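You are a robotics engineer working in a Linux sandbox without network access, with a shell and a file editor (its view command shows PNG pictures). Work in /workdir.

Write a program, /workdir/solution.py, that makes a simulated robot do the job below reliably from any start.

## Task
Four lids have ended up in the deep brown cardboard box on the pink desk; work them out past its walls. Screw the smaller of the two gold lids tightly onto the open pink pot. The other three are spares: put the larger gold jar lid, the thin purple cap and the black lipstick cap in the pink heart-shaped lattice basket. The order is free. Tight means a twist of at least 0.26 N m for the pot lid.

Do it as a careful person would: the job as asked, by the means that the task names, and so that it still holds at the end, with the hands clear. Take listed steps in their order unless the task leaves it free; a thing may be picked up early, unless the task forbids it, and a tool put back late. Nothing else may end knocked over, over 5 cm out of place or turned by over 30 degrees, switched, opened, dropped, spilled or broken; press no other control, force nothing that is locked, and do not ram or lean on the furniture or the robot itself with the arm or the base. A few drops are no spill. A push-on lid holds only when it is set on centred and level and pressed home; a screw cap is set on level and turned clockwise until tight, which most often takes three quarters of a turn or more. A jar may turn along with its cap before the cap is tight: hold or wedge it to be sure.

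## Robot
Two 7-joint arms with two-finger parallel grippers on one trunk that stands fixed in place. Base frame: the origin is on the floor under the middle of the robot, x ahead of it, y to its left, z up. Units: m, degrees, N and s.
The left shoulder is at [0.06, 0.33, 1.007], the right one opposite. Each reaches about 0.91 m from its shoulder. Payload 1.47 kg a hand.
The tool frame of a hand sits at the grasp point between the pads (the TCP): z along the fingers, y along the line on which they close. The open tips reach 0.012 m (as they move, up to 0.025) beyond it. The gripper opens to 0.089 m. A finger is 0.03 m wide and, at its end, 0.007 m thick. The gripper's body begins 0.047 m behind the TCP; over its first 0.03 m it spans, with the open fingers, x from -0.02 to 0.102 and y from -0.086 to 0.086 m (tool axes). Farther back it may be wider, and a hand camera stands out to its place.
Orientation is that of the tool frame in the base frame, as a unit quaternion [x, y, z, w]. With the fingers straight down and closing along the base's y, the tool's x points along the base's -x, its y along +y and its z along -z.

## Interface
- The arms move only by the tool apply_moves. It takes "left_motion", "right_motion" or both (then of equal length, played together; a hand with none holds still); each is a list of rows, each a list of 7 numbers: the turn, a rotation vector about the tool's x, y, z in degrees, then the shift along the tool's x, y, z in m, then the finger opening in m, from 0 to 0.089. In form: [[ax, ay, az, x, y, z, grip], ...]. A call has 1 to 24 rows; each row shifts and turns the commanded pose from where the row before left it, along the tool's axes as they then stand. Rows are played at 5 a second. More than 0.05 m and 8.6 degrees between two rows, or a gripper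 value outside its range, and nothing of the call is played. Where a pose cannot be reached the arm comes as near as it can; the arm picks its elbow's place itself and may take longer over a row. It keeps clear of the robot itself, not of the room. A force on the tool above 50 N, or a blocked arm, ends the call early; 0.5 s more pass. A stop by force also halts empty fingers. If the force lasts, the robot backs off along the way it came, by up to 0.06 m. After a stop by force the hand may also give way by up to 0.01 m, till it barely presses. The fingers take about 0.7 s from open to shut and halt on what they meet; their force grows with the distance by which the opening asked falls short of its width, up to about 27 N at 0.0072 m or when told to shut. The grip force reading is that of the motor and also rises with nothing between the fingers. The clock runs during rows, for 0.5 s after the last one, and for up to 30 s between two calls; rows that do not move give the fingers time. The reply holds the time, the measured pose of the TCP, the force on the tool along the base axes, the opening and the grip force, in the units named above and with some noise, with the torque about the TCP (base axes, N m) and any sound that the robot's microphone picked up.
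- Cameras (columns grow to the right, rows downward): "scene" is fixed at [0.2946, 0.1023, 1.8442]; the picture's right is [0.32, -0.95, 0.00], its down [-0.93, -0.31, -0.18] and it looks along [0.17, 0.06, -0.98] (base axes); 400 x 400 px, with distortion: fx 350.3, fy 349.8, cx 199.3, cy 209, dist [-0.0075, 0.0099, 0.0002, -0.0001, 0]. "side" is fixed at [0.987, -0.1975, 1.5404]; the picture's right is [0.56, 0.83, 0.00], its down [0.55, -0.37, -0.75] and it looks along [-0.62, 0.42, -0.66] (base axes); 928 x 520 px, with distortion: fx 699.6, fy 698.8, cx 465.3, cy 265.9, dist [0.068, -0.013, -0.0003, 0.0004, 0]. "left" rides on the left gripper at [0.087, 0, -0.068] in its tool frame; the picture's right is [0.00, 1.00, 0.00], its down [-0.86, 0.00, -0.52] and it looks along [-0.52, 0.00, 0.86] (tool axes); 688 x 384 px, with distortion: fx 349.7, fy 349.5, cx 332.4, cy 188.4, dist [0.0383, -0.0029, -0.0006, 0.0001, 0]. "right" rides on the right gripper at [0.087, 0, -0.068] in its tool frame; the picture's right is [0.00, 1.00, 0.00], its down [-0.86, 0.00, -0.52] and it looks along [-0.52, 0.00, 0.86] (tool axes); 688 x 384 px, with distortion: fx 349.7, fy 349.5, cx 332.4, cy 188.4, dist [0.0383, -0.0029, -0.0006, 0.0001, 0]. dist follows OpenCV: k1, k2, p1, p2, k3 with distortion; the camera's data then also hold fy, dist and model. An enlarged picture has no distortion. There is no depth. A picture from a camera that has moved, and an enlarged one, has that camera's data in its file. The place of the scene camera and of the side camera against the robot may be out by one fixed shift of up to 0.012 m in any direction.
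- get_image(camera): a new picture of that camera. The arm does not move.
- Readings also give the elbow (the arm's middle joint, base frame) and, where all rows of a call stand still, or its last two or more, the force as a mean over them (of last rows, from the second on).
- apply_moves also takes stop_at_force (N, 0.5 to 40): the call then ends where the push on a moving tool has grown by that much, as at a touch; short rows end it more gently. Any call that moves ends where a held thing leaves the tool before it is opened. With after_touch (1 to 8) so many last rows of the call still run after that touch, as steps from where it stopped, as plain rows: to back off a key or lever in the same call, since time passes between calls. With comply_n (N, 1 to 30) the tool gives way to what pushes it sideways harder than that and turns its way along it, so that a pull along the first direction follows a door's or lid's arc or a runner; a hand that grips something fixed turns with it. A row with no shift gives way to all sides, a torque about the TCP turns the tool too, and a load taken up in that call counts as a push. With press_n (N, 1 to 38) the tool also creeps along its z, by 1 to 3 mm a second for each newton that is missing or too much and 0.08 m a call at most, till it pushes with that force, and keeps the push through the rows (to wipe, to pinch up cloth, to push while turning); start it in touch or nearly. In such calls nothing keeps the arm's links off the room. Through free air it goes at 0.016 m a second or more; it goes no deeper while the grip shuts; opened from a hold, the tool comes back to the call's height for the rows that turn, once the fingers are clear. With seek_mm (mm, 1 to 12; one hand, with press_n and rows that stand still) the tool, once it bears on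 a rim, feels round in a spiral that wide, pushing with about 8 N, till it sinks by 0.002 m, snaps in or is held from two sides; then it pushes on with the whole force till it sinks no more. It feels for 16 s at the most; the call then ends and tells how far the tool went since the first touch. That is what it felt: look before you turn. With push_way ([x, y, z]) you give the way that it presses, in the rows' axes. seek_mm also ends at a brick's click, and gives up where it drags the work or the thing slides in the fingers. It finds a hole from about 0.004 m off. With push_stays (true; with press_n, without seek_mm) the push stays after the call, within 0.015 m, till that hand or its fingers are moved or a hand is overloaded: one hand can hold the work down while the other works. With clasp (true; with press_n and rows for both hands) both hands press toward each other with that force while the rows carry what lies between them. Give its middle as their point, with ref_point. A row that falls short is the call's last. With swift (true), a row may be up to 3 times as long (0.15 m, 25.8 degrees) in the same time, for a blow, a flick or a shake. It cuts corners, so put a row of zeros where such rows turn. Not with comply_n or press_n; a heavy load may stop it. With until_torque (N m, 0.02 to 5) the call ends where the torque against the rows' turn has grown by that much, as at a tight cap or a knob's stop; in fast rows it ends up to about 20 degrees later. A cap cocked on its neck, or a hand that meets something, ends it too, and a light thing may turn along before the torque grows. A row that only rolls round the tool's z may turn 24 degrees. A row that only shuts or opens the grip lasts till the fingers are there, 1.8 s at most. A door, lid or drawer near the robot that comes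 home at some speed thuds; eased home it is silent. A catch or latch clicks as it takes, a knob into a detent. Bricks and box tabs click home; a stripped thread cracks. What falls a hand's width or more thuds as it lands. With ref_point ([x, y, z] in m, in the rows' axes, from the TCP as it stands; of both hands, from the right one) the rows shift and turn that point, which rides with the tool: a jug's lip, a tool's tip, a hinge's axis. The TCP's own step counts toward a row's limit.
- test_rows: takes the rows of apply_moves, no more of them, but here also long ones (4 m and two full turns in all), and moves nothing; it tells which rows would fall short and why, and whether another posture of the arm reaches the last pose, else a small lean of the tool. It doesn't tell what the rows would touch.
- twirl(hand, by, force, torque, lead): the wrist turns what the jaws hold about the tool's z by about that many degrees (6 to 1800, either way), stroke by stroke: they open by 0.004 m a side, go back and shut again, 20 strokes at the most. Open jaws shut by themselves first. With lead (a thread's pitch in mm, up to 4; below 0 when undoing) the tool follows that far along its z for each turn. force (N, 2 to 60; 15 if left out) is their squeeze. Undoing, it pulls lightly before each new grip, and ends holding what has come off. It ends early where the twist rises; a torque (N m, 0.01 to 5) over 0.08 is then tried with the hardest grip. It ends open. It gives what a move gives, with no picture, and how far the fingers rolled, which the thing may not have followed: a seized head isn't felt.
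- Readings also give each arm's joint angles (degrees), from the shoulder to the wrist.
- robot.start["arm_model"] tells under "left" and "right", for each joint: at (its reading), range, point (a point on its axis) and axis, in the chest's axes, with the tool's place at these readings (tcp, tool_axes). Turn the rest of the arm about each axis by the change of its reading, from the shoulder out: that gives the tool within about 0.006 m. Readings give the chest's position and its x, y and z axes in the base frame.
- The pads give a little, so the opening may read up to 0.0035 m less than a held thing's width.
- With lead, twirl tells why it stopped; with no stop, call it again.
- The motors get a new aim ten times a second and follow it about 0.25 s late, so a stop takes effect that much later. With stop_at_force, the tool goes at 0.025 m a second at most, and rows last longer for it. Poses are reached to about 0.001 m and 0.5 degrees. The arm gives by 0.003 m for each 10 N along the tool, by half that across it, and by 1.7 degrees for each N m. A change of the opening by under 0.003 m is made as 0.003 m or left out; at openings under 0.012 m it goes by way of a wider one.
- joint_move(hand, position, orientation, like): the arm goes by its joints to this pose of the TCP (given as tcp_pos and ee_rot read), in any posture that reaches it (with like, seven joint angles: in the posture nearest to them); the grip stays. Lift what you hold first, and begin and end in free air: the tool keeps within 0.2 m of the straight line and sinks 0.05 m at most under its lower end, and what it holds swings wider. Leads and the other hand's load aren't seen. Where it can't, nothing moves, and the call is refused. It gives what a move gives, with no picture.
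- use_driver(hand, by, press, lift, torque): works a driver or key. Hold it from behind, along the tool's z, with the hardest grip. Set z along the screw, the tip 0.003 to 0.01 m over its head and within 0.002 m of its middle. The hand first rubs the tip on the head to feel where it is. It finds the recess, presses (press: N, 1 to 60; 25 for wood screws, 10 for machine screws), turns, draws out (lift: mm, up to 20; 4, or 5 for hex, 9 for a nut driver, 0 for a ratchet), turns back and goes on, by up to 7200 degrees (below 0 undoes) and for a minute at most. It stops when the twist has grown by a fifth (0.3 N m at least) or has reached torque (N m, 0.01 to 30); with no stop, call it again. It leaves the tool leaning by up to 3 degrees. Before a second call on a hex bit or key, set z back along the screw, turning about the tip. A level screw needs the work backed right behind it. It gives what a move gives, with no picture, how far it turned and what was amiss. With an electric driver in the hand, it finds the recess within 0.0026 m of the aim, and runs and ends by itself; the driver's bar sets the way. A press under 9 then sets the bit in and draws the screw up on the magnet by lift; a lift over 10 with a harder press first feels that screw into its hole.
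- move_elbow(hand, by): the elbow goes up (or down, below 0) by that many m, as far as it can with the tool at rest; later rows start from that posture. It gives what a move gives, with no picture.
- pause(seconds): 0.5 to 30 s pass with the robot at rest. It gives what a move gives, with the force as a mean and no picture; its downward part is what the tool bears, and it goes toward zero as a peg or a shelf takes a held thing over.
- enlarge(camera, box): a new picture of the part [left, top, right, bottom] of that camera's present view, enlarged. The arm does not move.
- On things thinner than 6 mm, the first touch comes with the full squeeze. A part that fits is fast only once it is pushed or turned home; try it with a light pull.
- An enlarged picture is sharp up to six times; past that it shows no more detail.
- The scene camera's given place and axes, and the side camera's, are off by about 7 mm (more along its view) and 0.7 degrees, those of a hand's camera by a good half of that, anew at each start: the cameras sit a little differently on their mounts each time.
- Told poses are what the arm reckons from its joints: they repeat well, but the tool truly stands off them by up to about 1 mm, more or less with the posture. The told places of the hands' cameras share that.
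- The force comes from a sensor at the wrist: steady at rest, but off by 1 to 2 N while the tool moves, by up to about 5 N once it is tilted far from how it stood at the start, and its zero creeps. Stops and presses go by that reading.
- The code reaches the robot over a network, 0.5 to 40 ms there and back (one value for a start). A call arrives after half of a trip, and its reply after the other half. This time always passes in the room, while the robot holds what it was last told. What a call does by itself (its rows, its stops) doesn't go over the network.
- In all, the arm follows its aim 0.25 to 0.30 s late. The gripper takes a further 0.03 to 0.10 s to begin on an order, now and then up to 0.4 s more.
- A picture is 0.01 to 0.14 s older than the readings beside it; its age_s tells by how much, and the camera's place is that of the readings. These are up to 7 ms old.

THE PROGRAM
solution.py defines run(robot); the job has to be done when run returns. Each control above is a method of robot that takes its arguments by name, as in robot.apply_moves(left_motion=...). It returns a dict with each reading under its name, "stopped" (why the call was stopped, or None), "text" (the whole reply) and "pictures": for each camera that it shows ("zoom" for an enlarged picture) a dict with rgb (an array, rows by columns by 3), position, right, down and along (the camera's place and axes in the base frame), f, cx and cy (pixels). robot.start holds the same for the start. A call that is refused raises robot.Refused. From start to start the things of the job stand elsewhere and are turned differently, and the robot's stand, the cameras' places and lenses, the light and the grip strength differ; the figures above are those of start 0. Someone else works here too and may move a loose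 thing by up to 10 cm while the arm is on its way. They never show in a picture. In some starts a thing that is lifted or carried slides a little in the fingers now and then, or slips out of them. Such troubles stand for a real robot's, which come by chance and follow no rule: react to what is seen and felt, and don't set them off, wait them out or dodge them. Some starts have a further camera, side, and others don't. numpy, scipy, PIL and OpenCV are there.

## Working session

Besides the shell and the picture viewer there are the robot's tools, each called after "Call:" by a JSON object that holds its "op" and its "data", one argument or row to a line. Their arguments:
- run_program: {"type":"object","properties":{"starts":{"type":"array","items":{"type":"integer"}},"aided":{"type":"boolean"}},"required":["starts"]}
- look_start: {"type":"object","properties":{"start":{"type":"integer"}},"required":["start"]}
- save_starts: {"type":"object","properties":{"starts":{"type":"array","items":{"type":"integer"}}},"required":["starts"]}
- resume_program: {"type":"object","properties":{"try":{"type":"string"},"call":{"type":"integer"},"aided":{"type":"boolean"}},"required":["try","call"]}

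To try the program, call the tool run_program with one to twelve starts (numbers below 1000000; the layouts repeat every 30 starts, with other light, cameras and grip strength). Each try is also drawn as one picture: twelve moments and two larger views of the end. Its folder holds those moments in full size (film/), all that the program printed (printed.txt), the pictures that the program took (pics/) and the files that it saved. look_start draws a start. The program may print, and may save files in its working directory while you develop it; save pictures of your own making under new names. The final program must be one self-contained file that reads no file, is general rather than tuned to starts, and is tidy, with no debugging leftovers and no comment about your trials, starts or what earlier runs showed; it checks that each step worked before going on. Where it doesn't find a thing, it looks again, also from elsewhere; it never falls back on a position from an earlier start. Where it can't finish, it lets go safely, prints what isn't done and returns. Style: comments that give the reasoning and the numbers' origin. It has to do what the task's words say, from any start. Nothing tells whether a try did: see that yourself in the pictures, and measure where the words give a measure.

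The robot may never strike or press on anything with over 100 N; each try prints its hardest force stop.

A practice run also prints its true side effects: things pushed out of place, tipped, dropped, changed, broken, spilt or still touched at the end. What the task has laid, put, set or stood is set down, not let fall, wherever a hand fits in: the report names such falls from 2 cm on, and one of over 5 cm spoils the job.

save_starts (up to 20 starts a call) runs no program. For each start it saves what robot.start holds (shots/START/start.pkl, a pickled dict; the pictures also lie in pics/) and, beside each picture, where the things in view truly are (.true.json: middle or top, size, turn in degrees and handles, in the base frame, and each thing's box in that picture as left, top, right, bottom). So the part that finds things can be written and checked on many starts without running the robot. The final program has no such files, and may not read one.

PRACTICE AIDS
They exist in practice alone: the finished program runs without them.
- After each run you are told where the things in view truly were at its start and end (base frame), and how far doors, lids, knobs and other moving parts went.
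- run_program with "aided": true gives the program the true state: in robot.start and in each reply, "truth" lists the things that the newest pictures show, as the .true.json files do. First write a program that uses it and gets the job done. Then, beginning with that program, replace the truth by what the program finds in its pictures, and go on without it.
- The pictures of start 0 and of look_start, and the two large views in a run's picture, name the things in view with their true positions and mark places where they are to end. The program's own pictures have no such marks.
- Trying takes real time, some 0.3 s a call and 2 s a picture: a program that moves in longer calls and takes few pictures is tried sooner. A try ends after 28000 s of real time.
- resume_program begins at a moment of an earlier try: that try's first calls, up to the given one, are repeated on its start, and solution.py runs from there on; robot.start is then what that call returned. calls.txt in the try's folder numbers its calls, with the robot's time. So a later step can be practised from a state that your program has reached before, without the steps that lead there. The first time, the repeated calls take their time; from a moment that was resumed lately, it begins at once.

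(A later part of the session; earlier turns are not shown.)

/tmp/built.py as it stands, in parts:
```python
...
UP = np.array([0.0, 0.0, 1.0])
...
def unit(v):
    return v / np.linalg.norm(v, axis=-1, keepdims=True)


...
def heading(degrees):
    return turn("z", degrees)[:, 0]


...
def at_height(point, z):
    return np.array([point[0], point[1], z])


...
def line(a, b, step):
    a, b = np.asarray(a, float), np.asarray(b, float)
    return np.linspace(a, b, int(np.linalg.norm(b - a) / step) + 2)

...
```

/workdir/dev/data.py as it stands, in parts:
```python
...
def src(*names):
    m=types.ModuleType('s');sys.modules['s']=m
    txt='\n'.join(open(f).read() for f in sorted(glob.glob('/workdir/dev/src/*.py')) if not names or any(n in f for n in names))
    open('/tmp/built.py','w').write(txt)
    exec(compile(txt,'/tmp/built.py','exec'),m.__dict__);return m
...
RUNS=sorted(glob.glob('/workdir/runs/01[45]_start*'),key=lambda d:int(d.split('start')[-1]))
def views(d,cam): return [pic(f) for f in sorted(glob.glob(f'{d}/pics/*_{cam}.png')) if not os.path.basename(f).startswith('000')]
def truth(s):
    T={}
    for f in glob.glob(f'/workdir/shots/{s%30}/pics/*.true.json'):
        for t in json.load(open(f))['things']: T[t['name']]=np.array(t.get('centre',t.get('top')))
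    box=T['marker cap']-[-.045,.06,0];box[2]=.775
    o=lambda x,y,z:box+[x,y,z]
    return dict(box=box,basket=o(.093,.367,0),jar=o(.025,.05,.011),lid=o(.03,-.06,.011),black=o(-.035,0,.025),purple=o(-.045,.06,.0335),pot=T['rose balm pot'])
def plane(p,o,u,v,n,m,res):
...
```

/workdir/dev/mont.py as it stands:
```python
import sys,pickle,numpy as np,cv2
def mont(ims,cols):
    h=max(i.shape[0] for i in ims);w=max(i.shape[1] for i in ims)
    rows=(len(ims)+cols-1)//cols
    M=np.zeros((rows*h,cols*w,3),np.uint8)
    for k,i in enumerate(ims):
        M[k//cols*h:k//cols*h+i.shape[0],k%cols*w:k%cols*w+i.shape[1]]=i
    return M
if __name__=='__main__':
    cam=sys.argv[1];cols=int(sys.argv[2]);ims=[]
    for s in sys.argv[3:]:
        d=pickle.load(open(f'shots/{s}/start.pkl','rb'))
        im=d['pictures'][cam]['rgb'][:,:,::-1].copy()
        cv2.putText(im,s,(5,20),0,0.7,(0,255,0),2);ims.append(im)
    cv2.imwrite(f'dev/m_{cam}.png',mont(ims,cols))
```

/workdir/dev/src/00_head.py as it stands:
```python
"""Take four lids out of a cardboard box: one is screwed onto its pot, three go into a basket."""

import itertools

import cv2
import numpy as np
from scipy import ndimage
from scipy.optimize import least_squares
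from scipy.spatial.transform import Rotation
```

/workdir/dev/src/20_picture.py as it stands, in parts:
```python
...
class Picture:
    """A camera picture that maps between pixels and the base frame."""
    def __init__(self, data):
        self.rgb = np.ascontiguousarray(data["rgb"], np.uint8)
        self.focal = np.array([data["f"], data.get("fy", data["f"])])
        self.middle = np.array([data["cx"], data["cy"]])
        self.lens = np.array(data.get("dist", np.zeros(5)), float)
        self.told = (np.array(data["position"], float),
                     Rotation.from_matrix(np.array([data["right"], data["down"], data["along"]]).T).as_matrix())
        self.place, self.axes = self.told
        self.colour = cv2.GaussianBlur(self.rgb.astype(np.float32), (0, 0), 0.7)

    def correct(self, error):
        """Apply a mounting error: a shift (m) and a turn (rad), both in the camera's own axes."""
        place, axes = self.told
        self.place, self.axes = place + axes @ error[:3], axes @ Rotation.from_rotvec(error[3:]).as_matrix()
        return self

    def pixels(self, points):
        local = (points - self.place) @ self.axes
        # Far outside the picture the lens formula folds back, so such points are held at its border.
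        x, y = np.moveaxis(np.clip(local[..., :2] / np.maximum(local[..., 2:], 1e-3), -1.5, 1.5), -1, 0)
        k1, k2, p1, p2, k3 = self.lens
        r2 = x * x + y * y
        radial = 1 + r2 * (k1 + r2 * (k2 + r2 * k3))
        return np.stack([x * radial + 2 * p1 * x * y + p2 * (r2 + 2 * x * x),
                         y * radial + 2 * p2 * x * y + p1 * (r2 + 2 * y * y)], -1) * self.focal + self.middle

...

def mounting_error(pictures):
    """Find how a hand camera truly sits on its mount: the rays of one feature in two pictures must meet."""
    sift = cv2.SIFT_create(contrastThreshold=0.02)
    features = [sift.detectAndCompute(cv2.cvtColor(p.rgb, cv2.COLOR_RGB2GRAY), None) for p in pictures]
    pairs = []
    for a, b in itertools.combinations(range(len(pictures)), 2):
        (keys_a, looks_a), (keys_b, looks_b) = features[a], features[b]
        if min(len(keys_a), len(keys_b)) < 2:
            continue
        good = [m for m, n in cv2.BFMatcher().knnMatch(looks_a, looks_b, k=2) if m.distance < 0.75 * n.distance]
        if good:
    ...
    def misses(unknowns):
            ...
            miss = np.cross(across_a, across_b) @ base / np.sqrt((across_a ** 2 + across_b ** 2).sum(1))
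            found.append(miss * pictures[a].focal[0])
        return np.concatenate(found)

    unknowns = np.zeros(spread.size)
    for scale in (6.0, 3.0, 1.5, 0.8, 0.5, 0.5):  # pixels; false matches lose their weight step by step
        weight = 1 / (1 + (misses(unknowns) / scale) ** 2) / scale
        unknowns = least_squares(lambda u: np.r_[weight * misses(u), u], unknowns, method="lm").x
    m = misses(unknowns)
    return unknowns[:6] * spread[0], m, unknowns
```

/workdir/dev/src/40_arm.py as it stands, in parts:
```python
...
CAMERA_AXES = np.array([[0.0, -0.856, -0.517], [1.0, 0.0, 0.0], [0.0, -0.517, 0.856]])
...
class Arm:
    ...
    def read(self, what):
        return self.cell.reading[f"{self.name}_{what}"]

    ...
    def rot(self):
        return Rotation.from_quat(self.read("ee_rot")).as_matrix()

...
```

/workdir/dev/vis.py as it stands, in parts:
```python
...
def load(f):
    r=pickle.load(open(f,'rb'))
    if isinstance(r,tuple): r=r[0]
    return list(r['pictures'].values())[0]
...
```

View /workdir/dev/m.png

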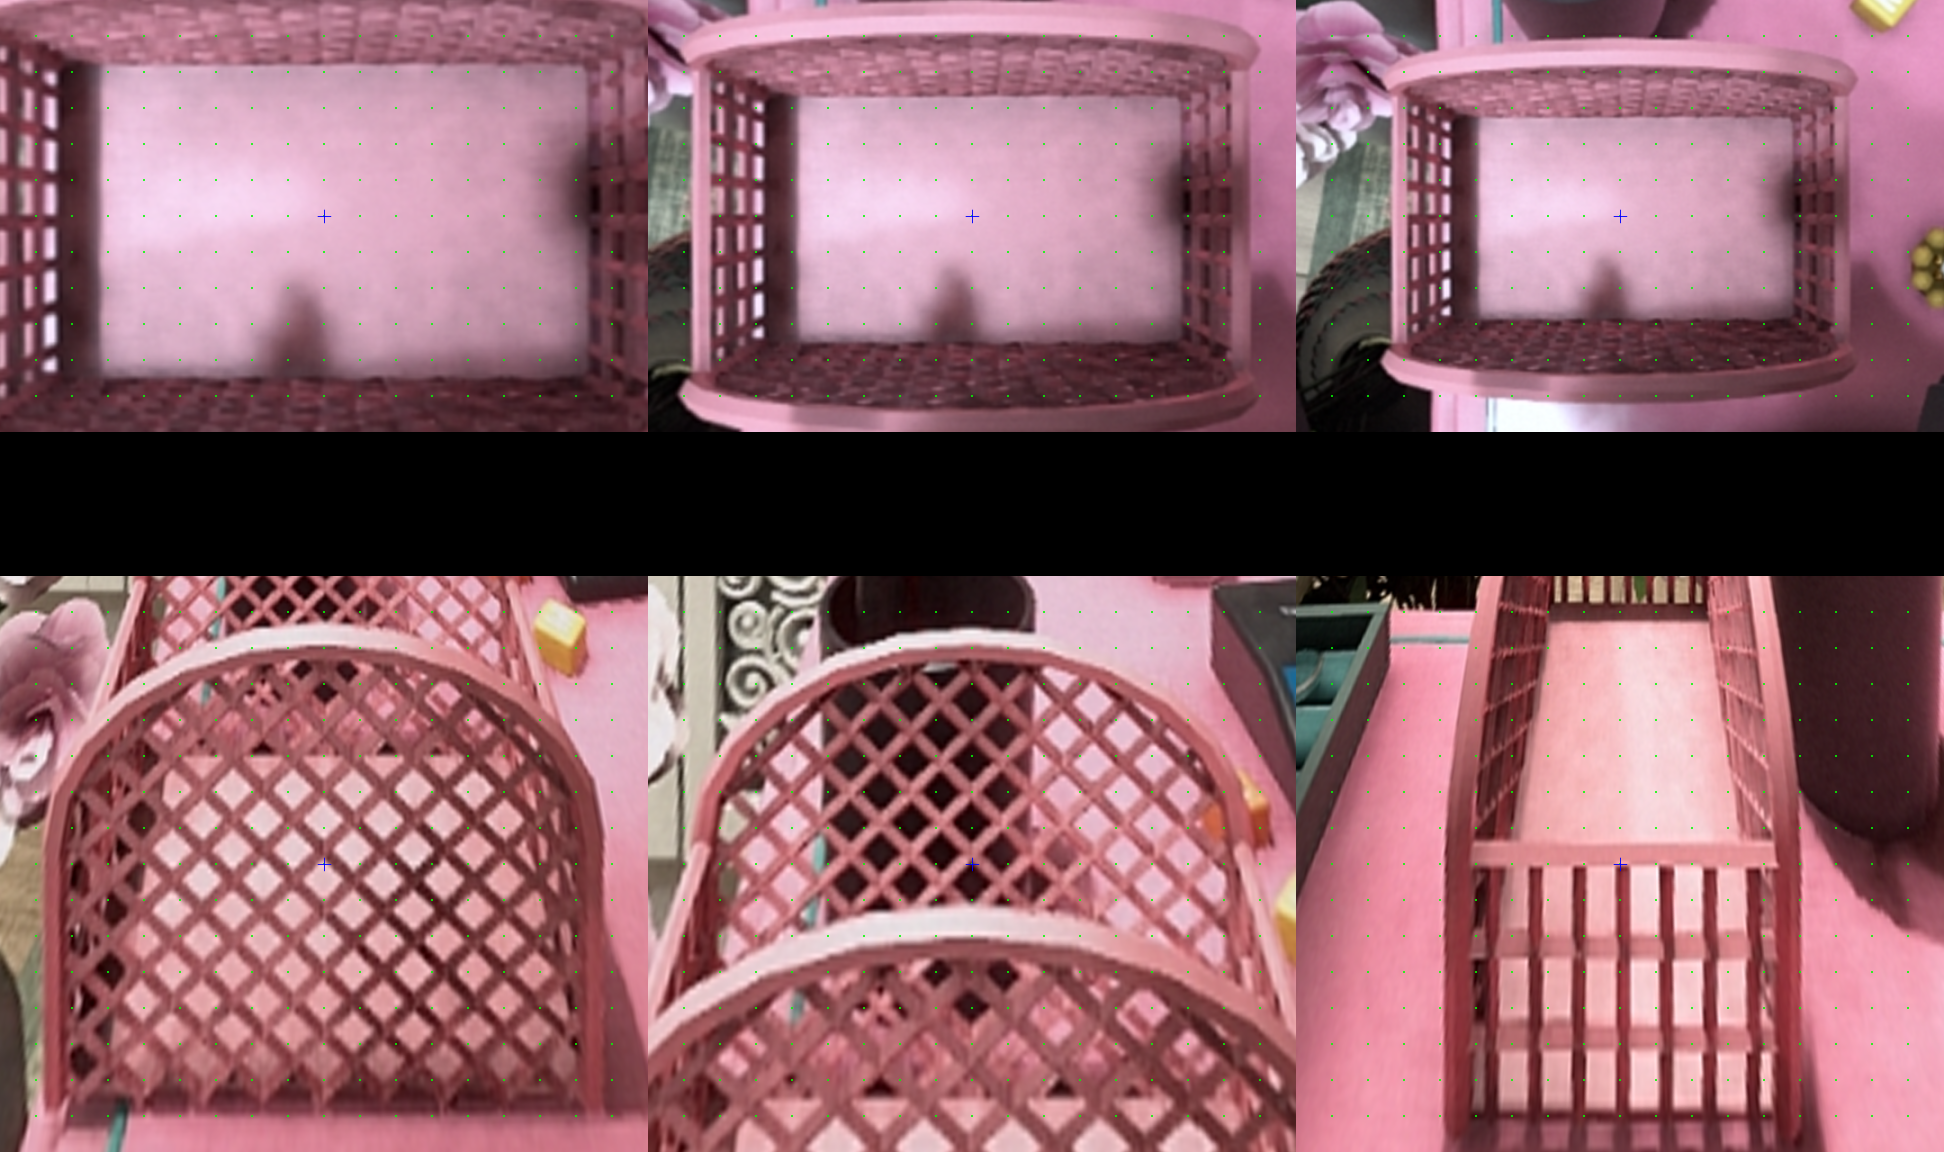

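```bash
cd /workdir && cat > dev/src/15_shapes.py <<'EOF'
# ---------------------------------------------------------------------------- the things and the hand


@dataclass(eq=False)
class Solid:
    """A round or square prism of known size; `centre` and `axes` (z along it) say where it is."""

    name: str
    colour: str
    radius: float
    length: float
    corners: np.ndarray = None
    centre: np.ndarray = None
    axes: np.ndarray = None

    def __post_init__(self):
        if self.corners is None:
            angles = np.linspace(0, 2 * np.pi, 24, endpoint=False)
            self.corners = self.radius * np.c_[np.cos(angles), np.sin(angles)]

    @property
    def flat(self):
        return self.length < self.radius

    @property
    def lying(self):
        return abs(self.axes[2, 2]) < 0.5

    def local(self, points):
        return (points - self.centre) @ self.axes

    def surface(self):
        """Points on both rims and half way between them, in its own axes."""
        return np.vstack([np.c_[self.corners, np.full(len(self.corners), z * self.length)] for z in (-0.5, 0, 0.5)])

    def gap(self, points):
        """Distance of each point from the solid, below zero inside it."""
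        local = self.local(points)
        return outside(np.hypot(local[..., 0], local[..., 1]) - self.radius, np.abs(local[..., 2]) - self.length / 2)


def outside(a, b):
    """Signed distance from a corner, given the signed distances from its two faces."""
    return np.hypot(np.maximum(a, 0), np.maximum(b, 0)) + np.minimum(np.maximum(a, b), 0)


class Box(Solid):
    """The cardboard box: 0.18 x 0.24 x 0.09 m outside, of 4 mm card."""

    HALF = np.array([0.09, 0.12])
    CARD = 0.004

    def __init__(self):
        super().__init__("box", "brown", 0.15, 0.09, self.HALF * [[1, 1], [-1, 1], [-1, -1], [1, -1]])

    def inset(self, points):
        """How far each point lies inside the walls, seen from above."""
        return -outside(*np.moveaxis(np.abs(self.local(points)[..., :2]) - self.HALF + self.CARD, -1, 0))

    def gap(self, points):
        return outside(np.abs(self.inset(points) + self.CARD / 2) - self.CARD / 2,
                       points[..., 2] - self.centre[2] - self.length / 2)


class Basket:
    """The lattice basket, long along its own y; `centre` is the middle of its foot. Its end walls are
    low, and its long walls rise from their height in half an ellipse with a solid rim."""

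    INNER = np.array([0.042, 0.0725])
    OUTER = np.array([0.049, 0.077])
    END_HEIGHT = 0.075
    ARCH_RISE = 0.056
    FLOOR = 0.004
    name = "basket"
    centre = axes = None

    def local(self, points):
        return (points - self.centre) @ self.axes

    def inset(self, points):
        return -outside(*np.moveaxis(np.abs(self.local(points)[..., :2]) - self.INNER, -1, 0))

    def gap(self, points):
        x, y, z = np.moveaxis(self.local(points), -1, 0)
        x, y, rise = np.abs(x), np.abs(y), np.maximum(z - self.END_HEIGHT, 0)
        past_arch = (np.hypot(y / self.OUTER[1], rise / self.ARCH_RISE) - 1) * self.ARCH_RISE
        long_walls = outside(np.maximum(self.INNER[0] - x, x - self.OUTER[0]), past_arch)
        end_walls = outside(np.maximum(self.INNER[1] - y, y - self.OUTER[1]),
                            np.maximum(x - self.OUTER[0], z - self.END_HEIGHT))
        return np.minimum(long_walls, end_walls)

    def edges(self):
        """Points on the edges of its rims and of its floor, and the way each edge runs there."""
        angle = np.radians(np.linspace(15, 165, 21))
        arch = np.c_[0 * angle, self.OUTER[1] * np.cos(angle), self.END_HEIGHT + self.ARCH_RISE * np.sin(angle)]
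        curves = []
        for x, y in (self.INNER, self.OUTER, -self.INNER, -self.OUTER):
            curves += [arch + [x, 0, 0], line([-0.036, y, self.END_HEIGHT], [0.036, y, self.END_HEIGHT], 0.008)]
        for x, y in (self.INNER + 0.001, -self.INNER - 0.001):
            curves += [line([x, -0.06, self.FLOOR], [x, 0.06, self.FLOOR], 0.008),
                       line([-0.036, y, self.FLOOR], [0.036, y, self.FLOOR], 0.008)]
        return np.vstack(curves), unit(np.vstack([np.gradient(curve, axis=0) for curve in curves]))

    def lattice(self):
        """Points spread over its four walls."""
        return np.array([[x, y, z] for x in (-0.045, 0.045) for y in (-0.05, -0.017, 0.017, 0.05) for z in (0.02, 0.06, 0.1)]
                        + [[x, y, z] for x in (-0.02, 0.02) for y in (-0.075, 0.075) for z in (0.02, 0.055)])


def linkage(opening):
    """The fingers ride on 55 mm links hinged 35 mm beside the tool's axis, 91 mm behind the TCP.
    Gives the links' angle and the tool z of the fingertips, which reach further as they shut."""
    angle = np.arccos((opening / 2 - 0.009) / 0.055)
    return angle, 0.055 * np.sin(angle) - 0.030


def slab(outline, half, across):
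    """Points on an outline of (sideways, z) corners, drawn out by +-half along tool axis `across`."""
    edge = np.vstack([line(a, b, 0.006)[:-1] for a, b in zip(outline, outline[1:] + outline[:1])])
    return np.vstack([np.insert(edge, across, offset, axis=1) for offset in line(-half, half, 0.009)])


@functools.cache
def finger_shape(opening):
    """The finger on the tool's +y side with its link, as measured in the hand's own pictures."""
    angle, tip = linkage(opening)
    pad = opening / 2
    joint = (0.041 + 0.055 * np.cos(angle), tip - 0.058)
    knuckle = (0.035 + 0.056 * np.cos(angle - 0.445), 0.056 * np.sin(angle - 0.445) - 0.091)
    finger = [(pad, tip), (pad + 0.007, tip), (pad + 0.007, tip - 0.009), (pad + 0.0135, tip - 0.009),
              (pad + 0.016, tip - 0.045), joint, (pad, tip - 0.045)]
    return np.vstack([slab(finger, 0.016, 0), slab([joint, knuckle, (0.04, -0.094)], 0.007, 0)])


@functools.cache
def hand_shape(opening):
    """Points on the whole hand in tool axes: fingers, body, camera, its stalk and the plug opposite."""
    finger = finger_shape(opening)
    body = [(-0.023, -0.047), (0.023, -0.047), (0.0375, -0.15), (-0.0375, -0.15)]
    camera = [(0.080, -0.078), (0.104, -0.064), (0.115, -0.085), (0.092, -0.098)]
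    stalk = [(0.035, -0.115), (0.085, -0.086)]
    plug = [(-0.03, -0.081), (-0.059, -0.081), (-0.059, -0.118)]
    return np.vstack([finger, finger * [1, -1, 1], slab(body, 0.052, 1), slab(camera, 0.013, 1),
                      slab(stalk, 0.005, 1), slab(plug, 0.02, 1)])
EOF
sed -i 's/^import itertools/import functools\nimport itertools\nfrom dataclasses import dataclass/' dev/src/00_head.py
python3 - <<'EOF'
s=open('/workdir/dev/src/20_picture.py').read()
s=s.replace('''        self.colour = cv2.GaussianBlur(self.rgb.astype(np.float32), (0, 0), 0.7)
''','''        self.hidden = np.zeros(self.rgb.shape[:2], np.uint8)
        self.maps = {}
''')
s=s.replace('''    def pixels(self, points):''','''    def hide(self, points):
        """Leave out the part of the picture that a convex body (a finger) covers."""
        ahead = points[(points - self.place) @ self.axes[:, 2] > 0.03]
        hull = cv2.convexHull(self.pixels(ahead).round().astype(np.int32))
        cv2.fillConvexPoly(self.hidden, hull, 1)
        cv2.polylines(self.hidden, [hull], True, 1, 14)

    def pixels(self, points):''')
s=s.replace('''

def mounting_error''','''
    def size_of(self, length, point):
        return length * self.focal[0] / max((point - self.place) @ self.axes[:, 2], 0.05)

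    def sample(self, kind, pixels):
        """The map of this kind at these pixels; NaN where the picture shows nothing."""
        if kind not in self.maps:
            self.maps[kind] = np.where(self.hidden, np.nan, colour_map(self.rgb, kind)).astype(np.float32)
        return ndimage.map_coordinates(self.maps[kind], [pixels[..., 1], pixels[..., 0]], order=1, cval=np.nan)


def colour_map(rgb, kind):
    """How unlike the named colour each pixel is. The ratios red/green and blue/green, as logarithms,
    hardly change in a shadow; the numbers are those of each thing's paint in neutral light."""
    red, green, blue = np.moveaxis(np.log(cv2.GaussianBlur(rgb.astype(np.float32), (0, 0), 0.8) + 6), -1, 0)
    reddish, bluish = red - green, blue - green
    if kind == "gold":  # a highlight washes the yellow out, but no card is that bright
        return bluish + 1.0 - 1.2 * np.clip(green - np.log(170), 0, np.maximum(-bluish, 0) * 2)
    if kind == "brown":
        return np.hypot(reddish - 0.22, np.maximum(bluish + 0.4, 0))
    if kind == "purple":
        return np.hypot(np.maximum(np.abs(reddish - 0.2) - 0.05, 0), np.minimum(bluish - 0.45, 0))
    if kind == "black":
        return np.hypot(np.hypot(reddish - 0.08, bluish), 0.6 * np.maximum(red - np.log(70), 0))
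    if kind == "white":
        return np.hypot(np.hypot(reddish - 0.03, bluish + 0.08), 0.5 * np.minimum(green - np.log(130), 0))
    if kind == "pink":
        return np.hypot(np.minimum(reddish - 0.3, 0), np.minimum(bluish - 0.0, 0))
    return green


def mounting_error''')
s=s.replace('''    m = misses(unknowns)
    return unknowns[:6] * spread[0], m, unknowns''','''    return unknowns[:6] * spread[0], int((np.abs(misses(unknowns)) < 1).sum())''')
open('/workdir/dev/src/20_picture.py','w').write(s)
EOF
cat > dev/src/25_find.py <<'EOF'
# ---------------------------------------------------------------------------- finding things
# A pose is a row of five numbers: x, y, z of the middle, then the yaw and the tilt of the axis in degrees.


def pose_axes(poses):
    return Rotation.from_euler("ZY", poses[..., 3:5], degrees=True).as_matrix()


def put(thing, pose):
    thing.centre, thing.axes = pose[:3].copy(), pose_axes(pose)


def outline_score(pictures, solid, poses, width):
    """For each pose, how much more the solid's colour shows just inside its outline than just outside:
    the mean round the outline and over the pictures, from -1 to 1. `width` is how far it looks, in m."""
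    axes = pose_axes(poses)
    corners = np.c_[solid.corners, np.zeros(len(solid.corners))]
    following = np.roll(corners, -1, axis=0)
    outward = unit(np.cross(following - corners, UP))
    shares = (np.arange(48 // len(corners)) + 0.5)[:, None, None, None] / (48 // len(corners))
    total = 0.0
    for picture in pictures:
        eye = np.einsum("nj,njk->nk", picture.place - poses[:, :3], axes)
        # A side that faces the camera adds its far edge to the outline, any other side its near edge.
        facing = eye @ outward.T > (corners * outward).sum(1)
        way = np.where(eye[:, 2:] > 0, 1.0, -1.0)
        levels = np.repeat(np.where(facing, -way, way) * solid.length / 2, 2, axis=1)
        ring = np.stack([corners, following], 1).reshape(-1, 3) + levels[..., None] * UP
        start = picture.pixels(poses[:, None, :3] + np.einsum("njk,nmk->nmj", axes, ring))
        run = np.roll(start, -1, axis=1) - start
        length = np.linalg.norm(run, axis=-1)
        out = run[..., ::-1] * [-1, 1] * (way / np.maximum(length, 1e-9))[..., None]
        out *= max(1.3, picture.size_of(width, poses[:, :3].mean(0)))
        spots = start + shares * run
        contrast = picture.sample(solid.colour, spots + out) - picture.sample(solid.colour, spots - out)
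        total += (np.nan_to_num(np.tanh(contrast / 0.35)).mean(0) * length).sum(1) / length.sum(1)
    return total / len(pictures)


def climb(score, pose, steps, finest=0.0002):
    """Improve a pose by trying its neighbours, in ever smaller steps. Gives the pose and its score."""
    steps = np.array(steps, float)
    around = np.array(list(itertools.product(*[(0, -1, 1) if step else (0,) for step in steps])))
    while True:
        for _ in range(8):
            scores = score(pose + around * steps, steps[:3].max())
            pose = pose + around[scores.argmax()] * steps
            if scores.argmax() == 0:
                break
        if steps[:3].max() <= finest:
            return pose, scores.max()
        steps /= 2


def search(score, poses, steps, finest=0.0002, tries=3):
    """Score all the poses, refine the best few that lie well apart, and give them best first."""
    if not len(poses):
        return []
    scores = np.concatenate([score(poses[k:k + 1000], max(steps[:3])) for k in range(0, len(poses), 1000)])
    found = []
    while len(found) < tries and np.isfinite(scores.max()):
        pose = poses[scores.argmax()]
        found.append(climb(score, pose, steps, finest))
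        scores[np.linalg.norm(poses[:, :3] - pose[:3], axis=1) < 3 * max(steps[:3])] = -np.inf
    return sorted(found, key=lambda hit: -hit[1])


def level_grid(middle, reach, step):
    offsets = np.arange(-round(reach / step), round(reach / step) + 1) * step
    return np.array(middle) + np.stack(np.meshgrid(offsets, offsets, [0.0]), -1).reshape(-1, 3)


def coloured(pictures, kind, points, limit):
    """Which of the points show this colour in at least half of the pictures that show them at all."""
    unlike = np.array([picture.sample(kind, picture.pixels(points)) for picture in pictures])
    return (unlike < limit).sum(0) >= np.maximum(np.isfinite(unlike).sum(0) / 2, 1)


def turned(points, yaws, tilt=0.0):
    return np.vstack([np.c_[points, np.tile([yaw, tilt], (len(points), 1))] for yaw in yaws])


def spot_box(pictures, box):
    """Look for the box anywhere in front of the robot, at any usual table height."""
    points = np.vstack([level_grid([0.6, 0, z], 0.6, 0.025) for z in np.arange(0.66, 1.0, 0.04)])
    points = points[coloured(pictures, "brown", points, 0.2)]
    # It stands on the pink desk, so most of a ring round it is pink.
    ring = 0.2 * np.array([heading(angle) for angle in range(0, 360, 30)]) - box.length / 2 * UP
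    points = points[coloured(pictures, "pink", points[:, None] + ring, 0.1).mean(1) > 0.4]
    return search(functools.partial(outline_score, pictures, box), turned(points, range(0, 180, 15)),
                  [0.016, 0.016, 0.016, 8, 0], finest=0.004)
EOF
cat > dev/t_box.py <<'EOF'
import sys,time;sys.path.insert(0,'/workdir/dev')
from data import *
S=src('00','10','15','20','25')
for s in range(30):
    d=pickle.load(open(f'/workdir/shots/{s}/start.pkl','rb'));T=truth(s);out=''
    for cams in(('scene',),('scene','side','right','left')):
        P=[S.Picture(d['pictures'][c]) for c in cams]
        t=time.time();f=S.spot_box(P,S.Box());t=time.time()-t
        p,sc=f[0];other=[round(x[1],2) for x in f if np.linalg.norm(x[0][:3]-p[:3])>.04]
        out+=f'{((p[:3]-T["box"]-[0,0,.045])*1000).round()} {p[3]:.0f} {sc:.2f} {other} {t:.1f}s | '
    print(s,out)
EOF
python3 dev/t_box.py
```

```text
/tmp/built.py:357: RuntimeWarning: invalid value encountered in divide
  total += (np.nan_to_num(np.tanh(contrast / 0.35)).mean(0) * length).sum(1) / length.sum(1)
Traceback (most recent call last):
  File "/workdir/dev/t_box.py", line 9, in <module>
    p,sc=f[0];other=[round(x[1],2) for x in f if np.linalg.norm(x[0][:3]-p[:3])>.04]
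         ~^^^
IndexError: list index out of range
```

```bash
cd /workdir && sed -i 's|\* length).sum(1) / length.sum(1)|* length).sum(1) / (length.sum(1) + 1e-9)|' dev/src/25_find.py && python3 - <<'EOF'
import sys;sys.path.insert(0,'dev')
from data import *
S=src('00','10','15','20','25')
for s in range(0,30,2):
    d=pickle.load(open(f'/workdir/shots/{s}/start.pkl','rb'));T=truth(s);o=''
    for c in('scene','side','right'):
        p=S.Picture(d['pictures'][c]);l=np.log(cv2.GaussianBlur(p.rgb.astype(np.float32),(0,0),1.5)+6)
        for P in (T['box']+[.13,-.05,0],T['box']+[-.03,-.07,.004]):
            q=p.pixels(P).round().astype(int)
            try: a=l[q[1],q[0]];o+=f' {a[0]-a[1]:5.2f} {a[2]-a[1]:5.2f} {np.exp(a[1]):3.0f};'
            except IndexError: o+=' --- ;'
        o+=' |'
    print(s,o)
EOF
python3 dev/t_box.py
```

```text
0   0.51  0.11  99;  0.21 -0.42  81; | --- ;  0.27 -0.45  84; |  0.30 -0.49  99;  0.27 -0.46 103; |
2   0.52  0.09 117;  0.26 -0.54  68; |  0.57  0.06 101;  0.30 -0.54  68; |  0.29 -0.54  99;  0.29 -0.60  80; |
4   0.46  0.20 117;  0.24 -0.44  53; |  0.24 -0.19 124;  0.27 -0.45  46; |  0.23 -0.40 109;  0.24 -0.39  69; |
6   0.54  0.05  75;  0.23 -0.47  93; | --- ;  0.25 -0.50 126; |  0.27 -0.52 119;  0.20 -0.47 144; |
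8   0.49  0.12  98;  0.16 -0.41 100; | --- ;  0.18 -0.42 122; |  0.18 -0.45 104;  0.19 -0.40 104; |
10   0.46  0.12 104;  0.16 -0.38 119; | --- ;  0.20 -0.41 149; |  0.28 -0.49  95;  0.36 -0.42  97; |
12   0.57  0.15  92;  0.24 -0.42  79; | --- ; --- ; |  0.24 -0.46 140;  0.29 -0.50  81; |
14   0.56  0.09 112;  0.23 -0.45 111; | --- ; --- ; |  0.29 -0.49 114;  0.33 -0.49 121; |
16   0.52  0.13 108;  0.21 -0.41  85; |  0.53  0.12 117;  0.23 -0.49  78; |  0.28 -0.50 105;  0.31 -0.54  70; |
18   0.56  0.07  86;  0.23 -0.43  99; | --- ;  0.48 -0.58  40; |  0.28 -0.47 101;  0.39 -0.44  85; |
20   0.65 -0.07  43;  0.38 -0.68  40; | --- ;  0.33 -0.55  60; |  0.26 -0.50 113;  0.34 -0.57  66; |
22   0.54  0.10  47;  0.27 -0.52  39; |  0.46  0.16  90;  0.23 -0.46  54; |  0.19 -0.41 100;  0.22 -0.42  66; |
24   0.51  0.16 127;  0.19 -0.38 133; |  0.52  0.12 132;  0.47 -0.43  53; |  0.28 -0.48 114;  0.21 -0.41 142; |
26   0.50  0.10 111;  0.18 -0.44 114; | --- ;  0.43 -0.42  50; |  0.20 -0.44 116;  0.13 -0.39 151; |
28   0.53  0.10  99;  0.22 -0.43  91; |  0.58  0.10 114;  0.26 -0.44 114; |  0.30 -0.52  83;  0.25 -0.48 106; |
0 [-0.  9. -8.] 0 0.75 [] 0.1s | [ 3. -0. -8.] 0 0.49 [] 0.6s | 
1 [-8.  4. 12.] 0 0.81 [] 0.1s | [-8. -0.  8.] 0 0.48 [] 0.6s | 
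2 [-11. -11.  -8.] 0 0.80 [] 0.1s | [-3. -3.  4.] 0 0.51 [] 0.8s | 
3 [ -8. -19.   8.] 0 0.79 [np.float64(0.56)] 0.1s | [ -4. -15.   8.] 0 0.39 [np.float64(0.23)] 0.6s | 
4 [-11. -15.   0.] 0 0.80 [] 0.1s | [-7. -8.  8.] 0 0.57 [] 0.6s | 
5 [ 5. -6. 16.] 0 0.77 [] 0.2s | [ 5. -9.  0.] 0 0.41 [] 1.4s | 
6 [ 9. -4. 12.] 0 0.80 [] 0.2s | [ 5.  1. -4.] 0 0.44 [np.float64(0.2)] 0.9s | 
7 [-8. -8. 12.] 0 0.82 [] 0.1s | [-6. -4.  8.] 0 0.59 [] 0.7s | 
8 [ 6. 16. -4.] 0 0.79 [] 0.1s | [ 1. -1.  0.] 0 0.46 [] 0.6s | 
9 [ -3.   9. -12.] 0 0.76 [] 0.2s | [-2. 12.  4.] 0 0.45 [] 1.0s | 
10 [  9. -10. -12.] 0 0.77 [np.float64(0.52)] 0.1s | [-3. -3.  0.] 0 0.48 [] 0.9s | 
11 [-4. -8.  0.] 0 0.84 [] 0.1s | [-7. -7.  4.] 0 0.50 [np.float64(0.21)] 0.6s | 
12 [-7. -4.  0.] 0 0.83 [np.float64(0.53)] 0.1s | [-2. -0.  4.] 0 0.58 [] 0.5s | 
13 [-4.  9. -4.] 0 0.84 [] 0.1s | [-3. -3.  0.] 0 0.54 [np.float64(0.15)] 0.5s | 
14 [-8.  1.  0.] 0 0.75 [np.float64(0.51)] 0.1s | [-7. -3.  4.] 0 0.46 [] 0.7s | 
15 [13. -3. 12.] 0 0.77 [np.float64(0.54)] 0.2s | [  5. -11.  -4.] 0 0.45 [] 1.2s | 
16 [-8. -0. 20.] 0 0.76 [np.float64(0.56)] 0.2s | [-4. -4.  8.] 0 0.62 [] 0.8s | 
17 [ 9. -4. 16.] 0 0.81 [] 0.1s | [  9. -11.  -8.] 0 0.46 [] 0.7s | 
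18 [10.  5. -8.] 0 0.68 [] 0.1s | [5. 3. 4.] 0 0.64 [] 0.7s | 
19 [ -8. -12.  16.] 0 0.81 [] 0.2s | [-7.  1. -4.] 0 0.45 [] 0.6s | 
20 [17.  7. 12.] 0 0.77 [np.float64(0.54)] 0.2s | [1. 1. 0.] 0 0.37 [] 0.8s | 
21 [ 17. -17.  12.] 0 0.76 [] 0.1s | [ 9. -1. -8.] 0 0.32 [] 0.8s | 
22 [13. -8.  4.] 0 0.80 [] 0.1s | [ 9. -3. -4.] 0 0.55 [np.float64(0.19)] 0.5s | 
23 [ 5. -3. 12.] 0 0.84 [np.float64(0.46)] 0.1s | [ 2. -4.  4.] 0 0.58 [] 0.5s | 
24 [-8.  1. 16.] 0 0.80 [] 0.1s | [-7.  3.  8.] 2 0.43 [] 0.7s | 
25 [ -3. -15.   8.] 0 0.80 [] 0.2s | [-3.  1.  0.] 0 0.43 [] 1.0s | 
26 [  1.  -4. -16.] 0 0.75 [np.float64(0.48)] 0.2s | [-7.  1.  8.] 0 0.56 [] 0.8s | 
27 [-11.  14.   4.] 0 0.79 [] 0.2s | [-11.   8.   0.] 0 0.44 [] 1.0s | 
28 [-3. -8. 16.] 0 0.83 [np.float64(0.52)] 0.1s | [-6. -4.  0.] 0 0.51 [] 1.2s | 
29 [1. 5. 0.] 0 0.80 [] 0.1s | [ 5.  1. -8.] 0 0.51 [np.float64(0.21)] 0.8s | 
```

```bash
cd /workdir && cat >> dev/src/25_find.py <<'EOF'


def edge_score(pictures, basket, poses, width):
    """For each pose, how much more the brightness changes across the basket's edges than along them.
    Its pink is the desk's, so it is told by its long clean edges among the short ones of the lattice."""
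    points, ways = basket.edges()
    axes = pose_axes(poses)
    total = 0.0
    for picture in pictures:
        spots, ahead = (picture.pixels(poses[:, None, :3] + np.einsum("njk,mk->nmj", axes, p))
                        for p in (points, points + 0.001 * ways))
        along = unit(ahead - spots + 1e-9) * max(1.2, picture.size_of(width, poses[:, :3].mean(0)))
        change = [np.tanh(np.abs(picture.sample("light", spots + way) - picture.sample("light", spots - way)) / 0.3)
                  for way in (along[..., ::-1] * [-1, 1], along)]
        total += np.nan_to_num(change[0] - change[1]).mean(1)
    return total / len(pictures)


def spot_basket(pictures, basket, middle, reach):
    """Places near `middle` where pink lattice shows all over the basket's walls, best first."""
    textures = []
    for picture in pictures:
        blur = picture.size_of(0.004, middle)
        light = colour_map(picture.rgb, "light")
        busy = np.minimum(np.abs(light - cv2.GaussianBlur(light, (0, 0), blur)) / 0.1, 1)
        pink = colour_map(cv2.GaussianBlur(picture.rgb, (0, 0), blur), "pink") < 0.1
        textures.append(np.where(picture.hidden, np.nan, cv2.GaussianBlur(busy * pink, (0, 0), 1.5 * blur)))

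    def texture(points):
        values = np.array([ndimage.map_coordinates(t, np.moveaxis(p.pixels(points)[..., ::-1], -1, 0), order=0, cval=np.nan)
                           for p, t in zip(pictures, textures)])
        return np.nansum(values, axis=0) / (np.isfinite(values).sum(0) + 0.5)

    def lattice_score(poses, _width):
        return texture(poses[:, None, :3] + np.einsum("njk,mk->nmj", pose_axes(poses), basket.lattice())).mean(1)

    places = level_grid(middle, reach, 0.015)
    places = places[texture(places + 0.05 * UP) > 0.05]
    found = []
    for pose, rough in search(lattice_score, turned(places, range(0, 180, 20)), [0.016, 0.016, 0, 10, 0], 0.004, tries=5):
        near = turned(level_grid(pose[:3], 0.018, 0.003), pose[3] + np.arange(-15, 16, 5))
        found += [(*h, rough, pose) for h in search(functools.partial(edge_score, pictures, basket), near, [0.002, 0.002, 0, 2, 0])[:1]]
    return sorted(found, key=lambda hit: -hit[1])
EOF
cat >> dev/data.py <<'EOF'
def calibrated(S,d,cam):
    E=pickle.load(open('/workdir/dev/E.pkl','rb'));out=[]
    for v in views(d,cam):
        p=S.Picture(v);place,axes=p.told;rot=axes@S.CAMERA_AXES.T;pos=place-rot@S.CAMERA_PLACE
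        p.correct(E[d,cam])
        for side in(1,-1): p.hide(pos+(S.finger_shape(.089)*[1,side,1])@rot.T)
        out.append(p)
    return out
EOF
cat > dev/t_fine.py <<'EOF'
import sys,time;sys.path.insert(0,'/workdir/dev')
from data import *
from functools import partial
np.set_printoptions(suppress=True,linewidth=200,precision=1)
S=src()
TH=dict(jar=S.Solid('jar','gold',.041,.014),lid=S.Solid('lid','gold',.0305,.014),black=S.Solid('b','black',.011,.042),purple=S.Solid('p','purple',.008,.059),pot=S.Solid('pot','white',.025,0.))
for d in RUNS:
    s=int(d.split('start')[-1]);T=truth(s);T['pot']=T['pot']+[0,0,.022]
    R=calibrated(S,d,'right');L=calibrated(S,d,'left');o=f'{s:2d} '
    for P in(R[:6],R[5:6],L[7:]):
        p,sc=S.climb(partial(S.outline_score,P,S.Box()),np.r_[T['box']+[.01,-.01,.055],3,0],[.008,.008,.008,4,0])
        o+=f'box {(p[:3]-T["box"]-[0,0,.045])*1000} {p[3]:.1f} {sc:.2f} '
    print(o)
    for tag,P in(('R',R[5:6]),('L',L[7:])):
        o='     '+tag
        for n,t in TH.items():
            Q=P
            if n=='pot':
                if tag=='L':continue
                Q=R[6:7]
            g=S.level_grid(S.at_height(T['box'],T[n][2]),.3,.004);g=g[S.coloured(Q,t.colour,g,.6 if t.colour=='gold' else .25)]
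            f=S.search(partial(S.outline_score,Q,t),S.turned(g,[0]),[.003,.003,0,0,0],tries=4)
            p,sc=f[0];other=max([x[1] for x in f if np.linalg.norm(x[0][:3]-p[:3])>.01]+[0])
            o+=f' {n} {(p[:2]-T[n][:2])*1000} {sc:.2f}/{other:.2f}'
        print(o)
EOF
time python3 dev/t_fine.py
```

```text
 0 box [-1.4 -0.5 -2.3] -0.1 0.65 box [-1.1 -0.5 -3. ] -0.1 0.60 box [ 0.5  0.1 -1.6] -0.1 0.69 
     R jar [-0.1 -2.9] 0.48/0.21 lid [-1.6  0. ] 0.60/0.19 black [-0.6  0. ] 0.46/0.30 purple [-1.1  0.2] 0.73/0.00 pot [-0.3 -1.6] 0.65/0.23
     L jar [ 1.5 -1.6] 0.58/0.24 lid [ 3.1 -0.6] 0.54/0.22 black [-0.3  0. ] 0.49/0.27 purple [0.3 0.9] 0.73/0.43
 1 box [0.5 0.3 0.1] 0.0 0.62 box [ 0.5  0.4 -0.5] 0.1 0.58 box [-1.4  0.3 -2.5] 0.0 0.67 
     R jar [ 2.4 -1.1] 0.56/0.22 lid [0.3 0.6] 0.53/0.28 black [0.9 0.2] 0.54/0.27 purple [-0.6  1.4] 0.68/0.00 pot [ 1.7 -0.9] 0.60/0.12
     L jar [-0.6 -1.8] 0.55/0.18 lid [ 0.8 -0.8] 0.52/0.23 black [-1.6  0.8] 0.41/0.35 purple [-2.3  1. ] 0.67/0.37
 2 box [ 0.1  0.3 -2.9] -0.1 0.63 box [ 0.2  0.3 -3.7] -0.1 0.60 box [-0.9 -0.5 -2.5] 0.0 0.64 
     R jar [ 1.1 -2. ] 0.56/0.22 lid [-0.8  0.8] 0.57/0.21 black [0.3 0. ] 0.52/0.27 purple [0.1 0.1] 0.71/0.00 pot [ 0.8 -0.9] 0.64/0.13
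     L jar [-0.2 -2.6] 0.55/0.23 lid [ 1.4 -1.5] 0.53/0.28 black [-1.4 -0.4] 0.69/0.21 purple [-1.3  1.3] 0.69/0.38
 3 box [ 0.6 -1.  -2.4] -0.1 0.64 box [ 0.8 -0.6 -3.2] -0.2 0.60 box [-2.1 -1.3 -3.4] -0.2 0.63 
     R jar [ 2.2 -2.4] 0.62/0.21 lid [ 0.9 -0.6] 0.50/0.23 black [ 1.4 -0.4] 0.50/0.22 purple [ 0.3 -0.2] 0.66/0.00 pot [ 1.9 -1.6] 0.56/0.14
     L jar [-1.2 -3.5] 0.62/0.21 lid [-3.9 -1.9] 0.50/0.23 black [-2.3 -1.7] 0.49/0.36 purple [-2.1 -0.8] 0.70/0.40
 4 box [0.1 2.6 4.5] -0.1 0.42 box [0.  4.1 3.9] 0.2 0.52 box [-0.4 -0.5 -1. ] 0.0 0.67 
     R jar [1.9 2.8] 0.47/0.20 lid [2.4 1.3] 0.53/0.22 black [-0.8  3.8] 0.56/0.31 purple [-2.2  6.8] 0.66/0.00 pot [-0.3  4.1] 0.52/0.16
     L jar [ 0.9 -2. ] 0.65/0.23 lid [-1.9 -1.1] 0.37/0.26 black [-0.3 -0.4] 0.58/0.34 purple [-0.7  0.2] 0.68/0.39
 5 box [-0.2  0.1  0.5] 0.0 0.61 box [-0.4  0.5  0.5] -0.1 0.55 box [ 0.6 -1.4 -1.5] 0.1 0.59 
     R jar [ 1.1 -1.1] 0.56/0.18 lid [ 1.3 -1.3] 0.51/0.20 black [-1.   0.2] 0.45/0.27 purple [-1.7  1.8] 0.67/0.00 pot [-0.1  0.1] 0.48/0.16
     L jar [ 1.2 -3.7] 0.56/0.21 lid [ 3.1 -3. ] 0.55/0.23 black [ 0.5 -1.1] 0.69/0.20 purple [ -10.2 -278.4] 0.36/0.36
 6 box [-0.1 -0.4 -1.8] 0.0 0.64 box [-0.4 -0.1 -2.3] -0.1 0.58 box [-0.1  0.4 -2.9] 0.0 0.71 
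     R jar [ 0.9 -1.6] 0.53/0.19 lid [-0.8  0.6] 0.51/0.27 black [ 0.1 -0.2] 0.54/0.25 purple [-0.9  0.4] 0.66/0.00 pot [ 0.6 -1.4] 0.56/0.09
     L jar [ 1.3 -1.6] 0.55/0.23 lid [ 2.6 -1.5] 0.41/0.28 black [-0.1  0.2] 0.51/0.32 purple [-0.3  0.6] 0.74/0.40
 7 box [ 0.4 -0.3  1.4] 0.2 0.58 box [0.1 0.9 1. ] 0.1 0.54 box [-0.6  0.8 -2.1] 0.1 0.67 
     R jar [ 1.7 -1.1] 0.51/0.20 lid [0.5 0.6] 0.50/0.21 black [0.1 0.6] 0.49/0.27 purple [-0.8  4. ] 0.61/0.00 pot [0.6 0.4] 0.66/0.17
     L jar [ 0.1 -0.9] 0.65/0.18 lid [-2.3  0.6] 0.48/0.22 black [-0.6  0.6] 0.55/0.34 purple [-1.1  1. ] 0.69/0.38
10 box [ 0.8  0.6 -0.9] 0.1 0.65 box [ 0.8  1.1 -1.5] 0.1 0.63 box [-0.5 -0.9 -2. ] 0.0 0.68 
     R jar [ 1.9 -0.5] 0.60/0.19 lid [ 2.4 -0.2] 0.55/0.21 black [0.9 1.1] 0.52/0.24 purple [0.1 1.6] 0.69/0.34 pot [1.7 0.3] 0.60/0.13
     L jar [ 0.6 -3.1] 0.59/0.24 lid [-2.3 -1.7] 0.40/0.24 black [-0.8 -0.8] 0.62/0.23 purple [ -11.2 -277.9] 0.40/0.36
14 box [-1.6  0.6 -2.5] 0.0 0.64 box [-1.4  0.9 -3.4] -0.1 0.59 box [-0.6 -1.4 -1.5] 0.0 0.59 
     R jar [-0.2 -0.9] 0.61/0.25 lid [-2.2  1.3] 0.54/0.24 black [-1.   0.9] 0.55/0.23 purple [-1.6  1.1] 0.72/0.00 pot [-0.3 -0.3] 0.58/0.13
     L jar [ 0.3 -3.3] 0.65/0.21 lid [ 1.6 -3.4] 0.48/0.24 black [-0.6 -1.5] 0.56/0.27 purple [-0.8 -0.8] 0.66/0.39
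22 box [-0.2 -0.2  2.7] 0.1 0.53 box [0.  0.4 2.4] 0.0 0.56 box [ 1.  -0.1 -2.4] 0.1 0.65 
     R jar [ 1.9 -0.9] 0.59/0.20 lid [ 0.3 -0.2] 0.52/0.26 black [-0.4  0.2] 0.60/0.26 purple [-1.6  2.1] 0.65/0.00 pot [0.1 0.7] 0.55/0.22
     L jar [ 2.3 -1.6] 0.57/0.22 lid [ 3.5 -1.9] 0.43/0.23 black [0.5 0.2] 0.61/0.22 purple [0.2 0.4] 0.81/0.39
29 box [-1.5 -0.3 -3.9] -0.1 0.59 box [-1.2 -0.1 -5.1] 0.0 0.54 box [ 0.1  1.1 -2.4] -0.1 0.62 
     R jar [-0.2 -1.8] 0.50/0.23 lid [-1.4  0.6] 0.49/0.25 black [-0.1 -0.2] 0.53/0.24 purple [-1.5 -0.2] 0.66/0.00 pot [ 0.2 -1.5] 0.47/0.13
     L jar [ 2.2 -1.4] 0.43/0.21 lid [2.8 0.6] 0.52/0.27 black [0.1 0.9] 0.49/0.36 purple [-0.8  1.8] 0.66/0.37
real	0m8.286s
user	0m8.197s
sys	0m0.240s
```

```bash
cd /workdir && python3 - <<'EOF'
import sys;sys.path.insert(0,'dev')
from data import *
from mont import mont
S=src()
ims=[]
for d,cam,k in((RUNS[1],'right',5),(RUNS[6],'left',7)):
    s=int(d.split('start')[-1]);T=truth(s);P=calibrated(S,d,cam);p=P[k]
    for n,r,z in(('jar',.041,.007),('lid',.0305,.007),('pot',.025,.022)):
        if n=='pot': p=calibrated(S,d,'right')[6]
        c=T[n]+[0,0,z]
        for mode in(0,1):
            q=S.Picture(dict(rgb=p.rgb,position=p.place,right=p.axes[:,0],down=p.axes[:,1],along=p.axes[:,2],f=p.focal[0],fy=p.focal[1],cx=p.middle[0],cy=p.middle[1],dist=p.lens))
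            if mode: q.rgb=np.repeat(np.clip(S.colour_map(p.rgb,'white' if n=='pot' else 'gold')*280+30,0,255).astype(np.uint8)[...,None],3,2)
            im=plane(q,c,[0,-1,0],[-1,0,0],440,440,.00025)
            for a in np.arange(0,360,6): im[int(220+r*4000*np.sin(np.radians(a))),int(220+r*4000*np.cos(np.radians(a)))]=(0,0,255)
            ims.append(im)
cv2.imwrite('dev/m.png',mont(ims,4))
EOF
```

```text
(no output)
```

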